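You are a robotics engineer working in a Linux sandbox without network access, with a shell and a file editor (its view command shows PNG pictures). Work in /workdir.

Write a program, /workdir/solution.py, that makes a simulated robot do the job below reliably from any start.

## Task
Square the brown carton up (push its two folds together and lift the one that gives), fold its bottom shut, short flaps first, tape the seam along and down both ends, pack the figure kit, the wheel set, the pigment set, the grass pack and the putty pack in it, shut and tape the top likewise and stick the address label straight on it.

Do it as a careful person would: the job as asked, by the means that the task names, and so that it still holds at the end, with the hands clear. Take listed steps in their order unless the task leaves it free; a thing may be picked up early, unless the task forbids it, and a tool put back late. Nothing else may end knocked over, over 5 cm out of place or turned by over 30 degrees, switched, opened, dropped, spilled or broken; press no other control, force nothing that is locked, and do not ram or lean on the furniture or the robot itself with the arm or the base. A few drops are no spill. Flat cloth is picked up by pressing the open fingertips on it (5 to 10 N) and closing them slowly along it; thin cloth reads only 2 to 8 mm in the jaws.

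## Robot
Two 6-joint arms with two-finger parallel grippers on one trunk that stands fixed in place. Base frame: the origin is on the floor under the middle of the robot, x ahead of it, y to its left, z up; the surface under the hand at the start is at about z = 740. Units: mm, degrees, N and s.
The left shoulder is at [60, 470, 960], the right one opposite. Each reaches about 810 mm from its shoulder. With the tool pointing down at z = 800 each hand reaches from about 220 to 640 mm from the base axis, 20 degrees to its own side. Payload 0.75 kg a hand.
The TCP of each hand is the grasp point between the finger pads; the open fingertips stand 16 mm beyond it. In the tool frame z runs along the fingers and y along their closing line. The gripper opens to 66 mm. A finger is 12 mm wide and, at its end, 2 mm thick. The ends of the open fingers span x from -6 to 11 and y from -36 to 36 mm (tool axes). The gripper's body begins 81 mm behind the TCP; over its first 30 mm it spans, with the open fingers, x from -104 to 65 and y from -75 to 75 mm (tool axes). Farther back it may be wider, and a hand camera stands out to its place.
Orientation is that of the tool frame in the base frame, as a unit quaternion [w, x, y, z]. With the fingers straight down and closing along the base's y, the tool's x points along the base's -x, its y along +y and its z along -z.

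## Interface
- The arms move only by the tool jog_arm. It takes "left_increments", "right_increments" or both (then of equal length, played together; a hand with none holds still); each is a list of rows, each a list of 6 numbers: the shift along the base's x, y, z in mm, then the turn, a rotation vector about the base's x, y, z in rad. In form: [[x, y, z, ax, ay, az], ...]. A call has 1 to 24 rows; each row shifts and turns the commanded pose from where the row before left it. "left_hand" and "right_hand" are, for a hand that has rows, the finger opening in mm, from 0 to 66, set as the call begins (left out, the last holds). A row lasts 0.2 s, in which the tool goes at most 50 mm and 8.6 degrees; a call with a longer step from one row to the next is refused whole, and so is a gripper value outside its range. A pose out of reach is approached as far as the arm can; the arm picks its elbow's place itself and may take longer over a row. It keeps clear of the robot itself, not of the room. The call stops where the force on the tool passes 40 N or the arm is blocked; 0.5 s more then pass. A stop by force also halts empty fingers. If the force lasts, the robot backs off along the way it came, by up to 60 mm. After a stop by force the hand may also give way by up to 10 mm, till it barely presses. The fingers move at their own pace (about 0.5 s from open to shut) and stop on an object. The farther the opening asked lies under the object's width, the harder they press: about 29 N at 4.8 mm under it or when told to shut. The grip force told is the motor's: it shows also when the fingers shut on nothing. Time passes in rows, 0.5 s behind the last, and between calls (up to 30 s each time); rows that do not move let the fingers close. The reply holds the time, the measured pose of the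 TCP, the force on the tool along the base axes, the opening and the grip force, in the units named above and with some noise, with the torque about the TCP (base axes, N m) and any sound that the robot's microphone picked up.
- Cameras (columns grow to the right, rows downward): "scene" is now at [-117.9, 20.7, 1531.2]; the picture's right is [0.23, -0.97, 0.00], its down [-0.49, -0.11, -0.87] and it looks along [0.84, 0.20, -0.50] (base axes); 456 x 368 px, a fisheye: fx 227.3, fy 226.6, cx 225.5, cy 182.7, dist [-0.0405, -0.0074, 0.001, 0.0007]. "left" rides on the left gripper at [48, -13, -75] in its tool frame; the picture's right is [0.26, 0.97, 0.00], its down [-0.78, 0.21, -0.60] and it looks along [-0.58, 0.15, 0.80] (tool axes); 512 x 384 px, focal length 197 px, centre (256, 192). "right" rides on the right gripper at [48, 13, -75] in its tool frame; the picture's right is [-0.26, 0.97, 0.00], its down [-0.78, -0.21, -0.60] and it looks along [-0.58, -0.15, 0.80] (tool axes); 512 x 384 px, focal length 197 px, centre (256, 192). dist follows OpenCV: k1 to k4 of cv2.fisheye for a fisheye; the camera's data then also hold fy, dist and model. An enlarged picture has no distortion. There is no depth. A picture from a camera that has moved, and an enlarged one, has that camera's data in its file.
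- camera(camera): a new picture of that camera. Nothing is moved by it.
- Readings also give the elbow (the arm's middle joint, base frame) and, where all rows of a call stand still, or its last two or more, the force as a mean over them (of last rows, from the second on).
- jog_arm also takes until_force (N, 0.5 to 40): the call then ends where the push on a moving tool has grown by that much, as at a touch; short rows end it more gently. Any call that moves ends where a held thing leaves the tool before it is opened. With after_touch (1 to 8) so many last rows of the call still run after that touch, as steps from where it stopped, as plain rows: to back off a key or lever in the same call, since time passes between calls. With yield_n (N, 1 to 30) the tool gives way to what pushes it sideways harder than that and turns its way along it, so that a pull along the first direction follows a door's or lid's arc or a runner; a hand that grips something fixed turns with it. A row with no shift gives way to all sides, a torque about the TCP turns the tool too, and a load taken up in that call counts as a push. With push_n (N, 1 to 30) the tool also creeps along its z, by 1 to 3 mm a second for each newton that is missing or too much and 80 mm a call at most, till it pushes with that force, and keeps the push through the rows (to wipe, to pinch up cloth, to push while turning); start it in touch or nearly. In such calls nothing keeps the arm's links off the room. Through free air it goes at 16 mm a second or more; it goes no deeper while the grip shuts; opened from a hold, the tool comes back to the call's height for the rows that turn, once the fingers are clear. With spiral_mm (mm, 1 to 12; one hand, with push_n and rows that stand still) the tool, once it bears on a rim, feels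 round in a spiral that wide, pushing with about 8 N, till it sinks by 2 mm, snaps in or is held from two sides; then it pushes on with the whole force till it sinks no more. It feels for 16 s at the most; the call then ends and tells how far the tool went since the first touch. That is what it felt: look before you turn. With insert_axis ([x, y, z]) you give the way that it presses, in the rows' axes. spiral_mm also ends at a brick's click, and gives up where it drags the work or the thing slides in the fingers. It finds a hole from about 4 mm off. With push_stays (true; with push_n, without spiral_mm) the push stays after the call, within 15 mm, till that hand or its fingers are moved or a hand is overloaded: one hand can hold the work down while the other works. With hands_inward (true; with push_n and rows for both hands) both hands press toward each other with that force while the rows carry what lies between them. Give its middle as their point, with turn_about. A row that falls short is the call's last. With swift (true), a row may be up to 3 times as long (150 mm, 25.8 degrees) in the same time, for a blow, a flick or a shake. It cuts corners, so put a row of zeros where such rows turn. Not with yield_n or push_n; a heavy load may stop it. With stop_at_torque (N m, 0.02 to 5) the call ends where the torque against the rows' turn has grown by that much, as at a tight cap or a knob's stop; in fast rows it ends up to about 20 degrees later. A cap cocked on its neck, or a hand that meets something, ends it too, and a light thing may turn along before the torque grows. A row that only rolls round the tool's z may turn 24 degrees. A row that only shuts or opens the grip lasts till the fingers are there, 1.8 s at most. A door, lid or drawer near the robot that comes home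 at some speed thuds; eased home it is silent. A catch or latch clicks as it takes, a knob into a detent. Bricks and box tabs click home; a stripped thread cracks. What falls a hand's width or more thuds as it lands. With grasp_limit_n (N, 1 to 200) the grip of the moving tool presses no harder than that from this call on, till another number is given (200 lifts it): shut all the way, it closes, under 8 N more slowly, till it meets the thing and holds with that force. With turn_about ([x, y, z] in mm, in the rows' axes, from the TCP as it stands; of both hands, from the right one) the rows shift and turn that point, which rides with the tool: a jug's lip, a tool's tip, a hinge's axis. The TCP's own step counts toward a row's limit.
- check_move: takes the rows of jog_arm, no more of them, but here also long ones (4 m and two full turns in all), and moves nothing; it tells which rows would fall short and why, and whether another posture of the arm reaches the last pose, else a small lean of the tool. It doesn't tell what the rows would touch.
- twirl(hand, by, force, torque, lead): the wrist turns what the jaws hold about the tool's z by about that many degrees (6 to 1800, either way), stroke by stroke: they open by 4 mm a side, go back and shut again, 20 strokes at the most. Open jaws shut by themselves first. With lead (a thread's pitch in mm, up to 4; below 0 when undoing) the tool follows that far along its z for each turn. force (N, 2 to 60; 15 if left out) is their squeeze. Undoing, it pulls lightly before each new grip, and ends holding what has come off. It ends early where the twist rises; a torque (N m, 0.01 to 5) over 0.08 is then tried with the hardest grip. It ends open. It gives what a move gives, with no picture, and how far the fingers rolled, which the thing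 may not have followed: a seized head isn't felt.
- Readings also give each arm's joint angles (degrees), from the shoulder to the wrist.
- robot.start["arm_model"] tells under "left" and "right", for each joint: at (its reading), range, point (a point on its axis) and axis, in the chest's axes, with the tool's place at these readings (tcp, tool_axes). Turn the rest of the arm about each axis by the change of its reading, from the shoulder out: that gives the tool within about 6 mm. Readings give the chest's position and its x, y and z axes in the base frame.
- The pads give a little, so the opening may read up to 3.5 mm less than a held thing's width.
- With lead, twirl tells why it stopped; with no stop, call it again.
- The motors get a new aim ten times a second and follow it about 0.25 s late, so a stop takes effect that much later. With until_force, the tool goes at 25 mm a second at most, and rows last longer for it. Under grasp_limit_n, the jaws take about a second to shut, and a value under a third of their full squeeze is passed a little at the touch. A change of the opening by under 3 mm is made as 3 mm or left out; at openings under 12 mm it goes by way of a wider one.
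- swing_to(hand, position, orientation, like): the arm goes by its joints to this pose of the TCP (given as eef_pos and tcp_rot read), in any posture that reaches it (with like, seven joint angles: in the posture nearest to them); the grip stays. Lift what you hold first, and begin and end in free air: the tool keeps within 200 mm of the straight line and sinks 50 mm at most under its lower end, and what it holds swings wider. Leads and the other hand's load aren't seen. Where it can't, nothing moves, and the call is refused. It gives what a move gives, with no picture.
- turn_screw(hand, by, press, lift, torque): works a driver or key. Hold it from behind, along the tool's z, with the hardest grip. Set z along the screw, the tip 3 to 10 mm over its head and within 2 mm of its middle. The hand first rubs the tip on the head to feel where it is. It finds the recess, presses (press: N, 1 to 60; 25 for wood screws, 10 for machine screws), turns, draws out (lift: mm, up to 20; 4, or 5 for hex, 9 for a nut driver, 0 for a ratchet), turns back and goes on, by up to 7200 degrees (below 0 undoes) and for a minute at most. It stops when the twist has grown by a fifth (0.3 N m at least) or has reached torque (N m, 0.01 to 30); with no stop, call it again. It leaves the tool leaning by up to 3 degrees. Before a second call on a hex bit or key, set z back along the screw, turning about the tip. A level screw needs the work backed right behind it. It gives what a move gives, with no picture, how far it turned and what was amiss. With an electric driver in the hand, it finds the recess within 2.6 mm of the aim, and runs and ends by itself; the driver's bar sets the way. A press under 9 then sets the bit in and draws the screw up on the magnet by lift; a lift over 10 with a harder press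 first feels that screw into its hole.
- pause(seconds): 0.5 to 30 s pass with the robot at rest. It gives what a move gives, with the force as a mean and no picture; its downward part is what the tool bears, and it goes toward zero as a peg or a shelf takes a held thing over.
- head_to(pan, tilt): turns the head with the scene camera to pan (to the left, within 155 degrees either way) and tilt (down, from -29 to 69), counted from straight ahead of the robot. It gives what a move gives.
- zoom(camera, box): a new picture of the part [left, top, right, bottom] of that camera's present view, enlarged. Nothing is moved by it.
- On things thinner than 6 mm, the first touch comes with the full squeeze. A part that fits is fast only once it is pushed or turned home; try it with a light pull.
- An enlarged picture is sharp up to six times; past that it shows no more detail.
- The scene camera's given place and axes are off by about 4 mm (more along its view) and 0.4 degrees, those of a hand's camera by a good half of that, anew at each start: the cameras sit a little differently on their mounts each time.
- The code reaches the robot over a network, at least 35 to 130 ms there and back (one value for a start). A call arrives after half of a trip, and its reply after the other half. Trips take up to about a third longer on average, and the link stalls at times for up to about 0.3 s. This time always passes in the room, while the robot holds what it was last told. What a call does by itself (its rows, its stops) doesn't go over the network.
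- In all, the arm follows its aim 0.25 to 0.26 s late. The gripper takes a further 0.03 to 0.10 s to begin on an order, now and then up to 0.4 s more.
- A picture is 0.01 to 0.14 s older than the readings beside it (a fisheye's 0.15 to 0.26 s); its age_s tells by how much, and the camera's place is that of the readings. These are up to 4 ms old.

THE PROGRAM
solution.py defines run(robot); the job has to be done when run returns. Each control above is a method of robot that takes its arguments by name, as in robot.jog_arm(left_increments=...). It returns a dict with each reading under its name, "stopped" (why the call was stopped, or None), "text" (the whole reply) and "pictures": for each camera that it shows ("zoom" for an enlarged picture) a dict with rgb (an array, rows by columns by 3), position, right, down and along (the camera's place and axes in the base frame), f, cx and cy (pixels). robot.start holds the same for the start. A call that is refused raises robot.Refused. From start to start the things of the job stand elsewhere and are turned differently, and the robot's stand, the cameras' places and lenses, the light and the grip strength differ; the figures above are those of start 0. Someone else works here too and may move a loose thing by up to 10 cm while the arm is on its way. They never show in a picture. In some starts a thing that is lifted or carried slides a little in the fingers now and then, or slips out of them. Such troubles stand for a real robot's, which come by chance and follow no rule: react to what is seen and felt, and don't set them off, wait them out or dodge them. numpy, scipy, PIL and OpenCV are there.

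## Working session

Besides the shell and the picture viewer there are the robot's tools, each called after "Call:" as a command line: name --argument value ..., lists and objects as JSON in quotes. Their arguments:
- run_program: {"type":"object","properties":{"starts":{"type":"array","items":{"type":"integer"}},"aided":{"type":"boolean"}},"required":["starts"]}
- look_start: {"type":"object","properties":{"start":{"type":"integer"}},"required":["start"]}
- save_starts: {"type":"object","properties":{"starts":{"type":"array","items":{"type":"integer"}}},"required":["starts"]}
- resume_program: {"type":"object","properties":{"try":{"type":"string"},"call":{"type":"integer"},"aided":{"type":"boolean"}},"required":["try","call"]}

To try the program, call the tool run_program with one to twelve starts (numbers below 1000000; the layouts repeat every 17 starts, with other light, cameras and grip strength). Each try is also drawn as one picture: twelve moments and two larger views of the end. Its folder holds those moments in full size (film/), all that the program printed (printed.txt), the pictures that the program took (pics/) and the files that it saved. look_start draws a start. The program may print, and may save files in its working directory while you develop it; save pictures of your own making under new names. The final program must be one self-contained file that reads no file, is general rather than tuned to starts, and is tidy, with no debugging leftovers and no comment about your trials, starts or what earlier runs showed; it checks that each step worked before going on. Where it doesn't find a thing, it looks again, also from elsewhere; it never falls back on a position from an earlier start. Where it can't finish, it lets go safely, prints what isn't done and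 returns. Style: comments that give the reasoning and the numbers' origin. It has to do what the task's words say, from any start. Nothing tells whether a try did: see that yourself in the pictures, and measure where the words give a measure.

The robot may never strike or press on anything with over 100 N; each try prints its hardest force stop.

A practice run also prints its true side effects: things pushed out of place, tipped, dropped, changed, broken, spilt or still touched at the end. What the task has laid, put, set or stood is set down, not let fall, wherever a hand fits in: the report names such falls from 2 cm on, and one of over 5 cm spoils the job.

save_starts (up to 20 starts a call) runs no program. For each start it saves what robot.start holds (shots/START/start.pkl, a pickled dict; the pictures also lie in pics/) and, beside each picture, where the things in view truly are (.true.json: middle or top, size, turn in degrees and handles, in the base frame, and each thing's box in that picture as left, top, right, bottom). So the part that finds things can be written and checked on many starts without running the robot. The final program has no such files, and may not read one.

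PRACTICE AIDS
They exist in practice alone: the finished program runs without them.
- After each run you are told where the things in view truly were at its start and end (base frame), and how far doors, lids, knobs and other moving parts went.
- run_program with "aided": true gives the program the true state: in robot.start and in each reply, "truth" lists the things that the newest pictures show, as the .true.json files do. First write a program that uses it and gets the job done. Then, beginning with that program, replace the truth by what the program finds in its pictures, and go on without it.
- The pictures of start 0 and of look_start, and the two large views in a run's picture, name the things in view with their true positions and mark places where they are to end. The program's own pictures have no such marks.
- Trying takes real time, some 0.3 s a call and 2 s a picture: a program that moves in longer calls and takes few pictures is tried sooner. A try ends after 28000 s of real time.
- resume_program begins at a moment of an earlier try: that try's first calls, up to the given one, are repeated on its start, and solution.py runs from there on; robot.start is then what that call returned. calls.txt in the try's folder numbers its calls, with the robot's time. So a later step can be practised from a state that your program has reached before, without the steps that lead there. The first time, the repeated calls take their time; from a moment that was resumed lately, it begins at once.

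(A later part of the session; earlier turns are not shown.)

View /workdir/v/a.png

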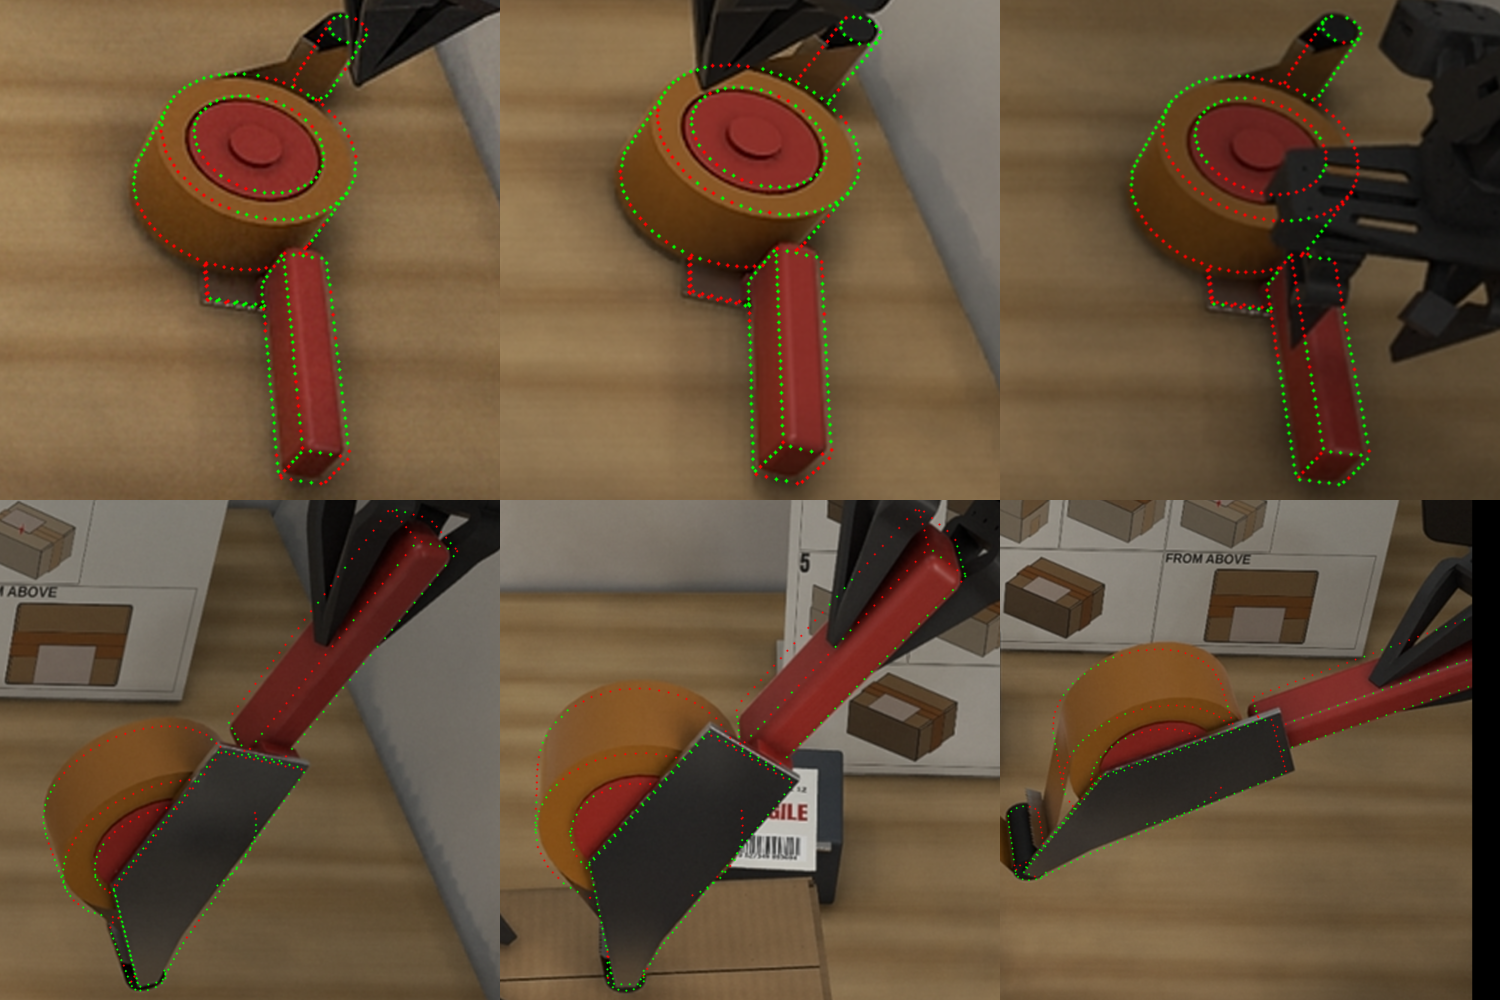

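```bash
cd /workdir; ls; wc -l src/*
```

```text
G
L
M
S
cal.py
cal2.py
cal3.py
cal4.py
calx.py
col.py
dev.py
e0.py
e1.py
e2.py
e3.py
env.py
gunfit.py
lib0.py
lib1.py
mk.py
mos.py
pics
pk.py
pv.py
runs
shots
solution.py
src
src_old1
start0
stubs.py
t.py
v
vw.py
  142 src/10_geom.py
  231 src/20_arm.py
  191 src/30_eye.py
   99 src/35_shapes.py
   46 src/48_see_packs.py
  123 src/50_packs.py
   19 src/58_see_carton.py
  309 src/60_carton.py
   43 src/65_packing.py
  142 src/70_tape.py
   85 src/80_label.py
   30 src/90_run.py
 1460 total
```

```bash
cd /workdir; cat src/00* src/10_geom.py src/20_arm.py 2>/dev/null
```

```text
import itertools
from functools import cached_property

import cv2
import numpy as np
from scipy import ndimage
from scipy.optimize import least_squares
from scipy.spatial.transform import Rotation

X, Y, Z = np.eye(3)
HANDS = ("left", "right")
TABLE = 740.0


class Trouble(Exception):
    """A step can't be finished; the message tells which."""


# ---------------------------------------------------------------- geometry

def vec(*v):
    return np.array(v, float)


def unit(v):
    return np.asarray(v, float) / np.linalg.norm(v)


def sind(a):
    return np.sin(np.radians(a))


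def cosd(a):
    return np.cos(np.radians(a))


def wrap(a, period=360.0):
    return (a + period / 2) % period - period / 2


def heading(v):
    return np.degrees(np.arctan2(v[1], v[0]))


def rx(a):
    c, s = cosd(a), sind(a)
    return np.array([[1, 0, 0], [0, c, -s], [0, s, c]])


def ry(a):
    c, s = cosd(a), sind(a)
    return np.array([[c, 0, s], [0, 1, 0], [-s, 0, c]])


def rz(a):
    c, s = cosd(a), sind(a)
    return np.array([[c, -s, 0], [s, c, 0], [0, 0, 1]])


def turn(rotvec):
    """The rotation matrix of a rotation vector in degrees."""
    return cv2.Rodrigues(np.radians(np.asarray(rotvec, float)))[0]


def turn_of(R):
    return np.degrees(Rotation.from_matrix(R).as_rotvec())


def axes(z, x=None, y=None):
    """The frame with this z whose x (or y) lies nearest to the one given."""
    z = unit(z)
    x = np.cross(y, z) if x is None else np.asarray(x, float)
    x = unit(x - z * (x @ z))
    return np.column_stack([x, np.cross(z, x), z])


class Pose:
    """A rigid frame: origin p and axes R. `a @ b` chains frames or maps points.

    As a way point of a tool it also tells with what force (N) the fingertips push there.
    """

    def __init__(self, p=(0, 0, 0), R=np.eye(3), force=(0, 0, 0)):
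        self.p, self.R, self.force = np.array(p, float), np.array(R, float), np.array(force, float)

    def __matmul__(self, other):
        if isinstance(other, Pose):
            return Pose(self.p + self.R @ other.p, self.R @ other.R)
        return np.asarray(other, float) @ self.R.T + self.p

    def __add__(self, shift):
        return Pose(self.p + shift, self.R, self.force)

    def __sub__(self, shift):
        return self + -shift

    def pushing(self, force):
        return Pose(self.p, self.R, force)

    def inv(self):
        return Pose(-self.R.T @ self.p, self.R.T)

    def toward(self, other, t):
        return self.nudged(t * self.step_to(other)).pushing(self.force + t * (other.force - self.force))

    def nudged(self, step):
        """Shifted by step[:3] (mm) and turned by step[3:] (degrees), both in the outer axes."""
        return Pose(self.p + step[:3], turn(step[3:]) @ self.R)

    def step_to(self, other):
        return np.r_[other.p - self.p, turn_of(other.R @ self.R.T)]


def flat_pose(x, y, z, yaw=0.0):
    return Pose((x, y, z), rz(yaw))


def yaw_of(pose):
    return heading(pose.R[:, 0])


def agree(a, b, mm, degrees):
    step = a.step_to(b)
    return np.linalg.norm(step[:3]) <= mm and np.linalg.norm(step[3:]) <= degrees


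def confirm(found, expected, name):
    """Others work here too, so a thing is looked at again when the hands have come up to it."""
    if not agree(found, expected, 8, 6):
        raise Trouble(f"the {name} has been moved")


def lattice(*ranges, n=3):
    """Points that fill a box, n to a side."""
    return np.stack(np.meshgrid(*[np.linspace(a, b, n) for a, b in ranges], indexing="ij"), -1).reshape(-1, len(ranges))


def gap(points, frame, low, high):
    """How near the points come to the box between the corners `low` and `high` of this frame; below zero inside."""
    points = frame.inv() @ points
    beyond = np.maximum(low - points, points - high)
    return (np.linalg.norm(np.maximum(beyond, 0), axis=1) + np.minimum(beyond.max(1), 0)).min()
# ---------------------------------------------------------------- the arms

# Link lengths, the upper arm's bend and the joint ranges follow from robot.start["arm_model"].
UPPER_ARM, FOREARM, WRIST, BEND = 305.9, 300.0, 200.0, 11.3
Q_MIN, Q_MAX = vec(-175, -104, 2, -175, -105, -175), vec(175, 70, 178, 175, 126, 175)
MIRROR = {"left": -1, "right": 1}
TOOL_AT_ZERO = np.column_stack([-Z, Y, X])
# By so many degrees a soft joint trails its command (friction) and sags per 300 mm of lever.
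FRICTION = vec(0.20, 0.52, 0.45, 0.23, 0.25, 0.18)
SAG = vec(0, 0.58, 0.45, 1.05, 0.3, 0)
STIFFNESS = vec(1200, 6700, 5700, 1600, 3500, 300)      # N mm a degree
DOWN = axes(-Z, y=Y)
TIP = vec(3.2, 0, 15.3)                                 # midway between the fingers' ends, in the tool's frame
HAND_MIDDLE = vec(0, 0, -66)
REST = {hand: Pose((290, -340 * m, 1040), DOWN) for hand, m in MIRROR.items()}      # the work is then in full view
# The hand's plate and its two cameras in the tool's frame, as the pictures show them.
HAND_BODY = np.vstack([lattice((-18, 18), (-72, 72), (-95, -68), n=5), lattice((40, 60), (-23, 23), (-87, -67)),
                       lattice((-105, -55), (-22, 22), (-130, -85))])


def finger(width, side, length):
    """The corners of a finger's last `length` mm in the tool's frame; the slopes are those in the pictures."""
    return np.array([(x, side * (width / 2 + y), 15.3 - d) for d in (0, length)
                     for x in (-1.8 - 0.344 * d, 8.2 + 0.194 * d) for y in (0.087 * d, 1.5 + 0.404 * d)])


def place(point, R, part=TIP, force=(0, 0, 0)):
    """The tool's pose that brings `part`, a point in its own frame, to this point."""
    return Pose(np.asarray(point, float) - R @ part, R, force)


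def shoulder(hand):
    return vec(60, -470 * MIRROR[hand], 960)


def links(hand, q):
    """Elbow, wrist, the tool's pose and the six joints' axes at the joint angles q."""
    m = MIRROR[hand]
    base = rz(m * q[0])
    elbow = shoulder(hand) + UPPER_ARM * base @ vec(sind(q[1] + BEND), 0, cosd(q[1] + BEND))
    fore = base @ ry(q[1] + q[2] - 90) @ rx(m * q[3])
    wrist = elbow + FOREARM * fore[:, 0]
    R = fore @ ry(q[4]) @ rx(m * q[5]) @ TOOL_AT_ZERO
    spin = np.array([m * Z, base[:, 1], base[:, 1], m * fore[:, 0], fore[:, 1], m * R[:, 2]])
    return elbow, wrist, Pose(wrist + WRIST * R[:, 2], R), spin


def forward(hand, q):
    return links(hand, q)[2]


def torques(hand, q, force, part):
    """The joints' torques (N mm) that make `part`, a point in the tool's frame, push with this force."""
    elbow, wrist, tool, spin = links(hand, q)
    pivots = np.array([shoulder(hand)] * 2 + [elbow] + [wrist] * 3)
    return np.cross(spin, tool @ part - pivots) @ force


def inverse(hand, pose, near=None):
    """Joint angles for a tool pose: of the wrist's two postures the one nearer to `near`."""
    m = MIRROR[hand]
    d = pose.p - WRIST * pose.R[:, 2] - shoulder(hand)
    reach = np.linalg.norm(d)
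    if not 100 < reach < UPPER_ARM + FOREARM - 2:
        return None
    rise = np.degrees(np.arcsin(d[2] / reach))
    lift, drop = (np.degrees(np.arccos((a * a + reach * reach - b * b) / (2 * a * reach)))
                  for a, b in ((UPPER_ARM, FOREARM), (FOREARM, UPPER_ARM)))
    lean, pitch = 90 - rise - lift - BEND, drop - rise
    M = (rz(heading(d)) @ ry(pitch)).T @ pose.R @ TOOL_AT_ZERO.T
    bend = np.degrees(np.arccos(np.clip(M[0, 0], -1, 1)))
    roll, spin = heading([-M[2, 0], M[1, 0]]), heading([M[0, 2], M[0, 1]])
    both = [vec(m * heading(d), lean, pitch + 90 - lean, m * wrap(roll + k), s * bend, m * wrap(spin + k))
            for k, s in ((0, 1), (180, -1))]
    return both[0] if near is None else min(both, key=lambda q: np.abs(q - near).sum())


def slack(q):
    """Degrees to the nearest joint limit; below zero the pose is out of reach."""
    return -90.0 if q is None else min((q - Q_MIN).min(), (Q_MAX - q).min())


def at_ease(hand, pose):
    """Whether the arm gets there with its elbow bent and its wrist off the straight, where it would whirl."""
    q = inverse(hand, pose)
    return slack(q) > 5 and q[2] > 36 and q[4] > 15


def eased(hand, pose):
    """The pose, slanted about its fingertips as far as is needed to keep the elbow bent."""
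    tip = pose @ TIP
    axis = unit(np.cross(pose.R[:, 2], tip - shoulder(hand)))
    slanted = (place(tip, turn(a * axis) @ pose.R, force=pose.force) for a in range(0, 60, 2))
    return next((p for p in slanted if np.linalg.norm(p @ (-WRIST * Z) - shoulder(hand)) < 592), pose)


class Arm:
    """Turns wanted tool poses into commands that lead the soft joints by their lag."""

    def __init__(self, hand, reading):
        self.hand = hand
        self.offset = np.zeros(6)   # true joint angles less the ones read
        self.trim = np.zeros(6)     # what is left of the lag, learnt in free air
        self.unload()
        self.read(reading)
        self.restart()

    def unload(self):
        self.contact = TIP          # the point that pushes, in the tool's frame
        self.load = 0 * Z, TIP      # the force that holds up what is carried, and where its middle is

    def restart(self):
        """At the start and after a stop the robot's command is the one that holds the tool where it is."""
        self.drag = np.zeros(6)     # the way each joint last moved, -1 to 1
        self.q_goal = self.q
        self.sent = self.command(self.pose)
        self.drag[:] = 0

    def read(self, reading):
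        self.q = np.array(reading[self.hand + "_joint angles"], float)[[0, 1, 3, 4, 5, 6]] + self.offset
        self.pose = forward(self.hand, self.q)
        self.force = np.array(reading[self.hand + "_wrist_force"], float)
        self.width = reading[self.hand + "_opening"]

    def recalibrate(self, change):
        self.offset, self.q, self.q_goal = self.offset + change, self.q + change, self.q_goal + change
        self.pose, self.goal = forward(self.hand, self.q), forward(self.hand, self.q_goal)

    def command(self, goal):
        q = inverse(self.hand, goal, self.q_goal)
        if slack(q) < 1.5:
            raise Trouble(f"the {self.hand} hand can't reach {np.round(goal.p)} {q}")
        self.drag = np.clip(self.drag + (q - self.q_goal) / 0.15, -1, 1)
        self.goal, self.q_goal = goal, q
        led = q - self.offset + FRICTION * self.drag + SAG * torques(self.hand, q, Z, HAND_MIDDLE) / 300
        led += (torques(self.hand, q, goal.force, self.contact) + torques(self.hand, q, *self.load)) / STIFFNESS
        return forward(self.hand, led).nudged(self.trim)

    def held_back(self):
        """The step by which the tool is off its goal: in free air about nothing."""
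        return self.goal.step_to(self.pose)

    def arc_to(self, goal, steps=10):
        """Way points that turn the joints evenly, which keeps the wrist off its limits, and that never dip."""
        q = inverse(self.hand, goal)
        if slack(q) < 1.5:
            raise Trouble(f"the {self.hand} hand can't reach {np.round(goal.p)} {q}")
        way = []
        for t in np.linspace(0, 1, steps + 1)[1:]:
            pose = forward(self.hand, self.q_goal + t * (q - self.q_goal))
            way.append(pose + max(0, self.goal.toward(goal, t).p[2] - pose.p[2]) * Z)
        return way


class Body:
    """The robot's two arms, moved singly or together along way points."""

    def __init__(self, robot):
        self.robot, self.still = robot, True
        self.arm = {hand: Arm(hand, robot.start) for hand in HANDS}

    def call(self, tool, **args):
        reply = getattr(self.robot, tool)(**args)
        self.still = tool not in ("jog_arm", "head_to")
        if "left_eef_pos" in reply:
            for arm in self.arm.values():
                arm.read(reply)
        return reply

    def move(self, left=None, right=None, speed=30, spin=6, free=False, grip=None, **options):
        """Follows the way points at `speed` mm and `spin` degrees a row.

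        With `free` nothing is touched at the end, so what lag is left there corrects later moves.
        """
        ways = {h: w if isinstance(w, list) else [w] for h, w in zip(HANDS, (left, right)) if w is not None}
        poses = {h: [] for h in ways}
        for i in range(max(map(len, ways.values()))):
            legs = {h: (poses[h][-1] if i else self.arm[h].goal, w[min(i, len(w) - 1)]) for h, w in ways.items()}
            steps = [a.step_to(b) for a, b in legs.values()]
            n = max(max(np.linalg.norm(s[:3]) / speed, np.linalg.norm(s[3:]) / spin, 0.5) for s in steps)
            n = int(np.ceil(max(n, *(np.linalg.norm(b.force - a.force) / 3 for a, b in legs.values())) - 1e-6))
            for h, (a, b) in legs.items():
                poses[h] += [a.toward(b, k / n) for k in range(1, n + 1)]
        for first in range(0, len(poses[h]), 24):
            args = {h + "_hand": o for h, o in (grip or {}).items()}
            for h in ways:
                arm, rows = self.arm[h], []
                for goal in poses[h][first:first + 24]:
                    step = arm.sent.step_to(arm.command(goal))
                    step[:3] *= min(1, 49.5 / (np.linalg.norm(step[:3]) + 1e-9))
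                    step[3:] *= min(1, 8.5 / (np.linalg.norm(step[3:]) + 1e-9))
                    arm.sent = arm.sent.nudged(step)
                    rows.append([*step[:3], *np.radians(step[3:])])
                args[h + "_increments"] = rows
            reply = self.call("jog_arm", **args, **options)
            if reply["stopped"] or "out of reach" in reply["text"]:
                for h in ways:
                    self.arm[h].restart()
                raise Trouble(f"an arm was stopped ({reply['stopped'] or 'out of reach'})")
        if free:
            for h in ways:
                self.arm[h].trim -= 0.5 * self.arm[h].held_back()

    def follow(self, stages, **options):
        """Moves through stages, each of which gives every moving hand its way point."""
        self.move(**{hand: [stage[hand] for stage in stages] for hand in stages[0]}, **options)

    def lag(self):
        """How many millimetres the hand that is held back most is off its goal."""
        return max(np.linalg.norm(arm.held_back()[:3]) for arm in self.arm.values())

    def wait(self, seconds):
        self.call("pause", seconds=seconds)

    def swing(self, left=None, right=None, **options):
        """A long move through free air."""
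        ways = [goal and self.arm[h].arc_to(eased(h, goal)) for h, goal in zip(HANDS, (left, right))]
        self.move(*ways, speed=40, spin=7, free=True, **options)

    def rest(self, hands=HANDS):
        self.swing(**{hand: REST[hand] for hand in hands})

    def leave(self, hands=HANDS, rise=120):
        """Straight up from the work, then to rest."""
        self.follow([{hand: eased(hand, self.arm[hand].goal.pushing(0 * Z) + t * rise * Z) for hand in hands}
                     for t in (0.25, 0.5, 0.75, 1)])
        self.rest(hands)

    def grip(self, hand, opening, rows=3, **options):
        self.call("jog_arm", **{hand + "_increments": [[0] * 6] * rows, hand + "_hand": opening}, **options)
        return self.arm[hand].width
```

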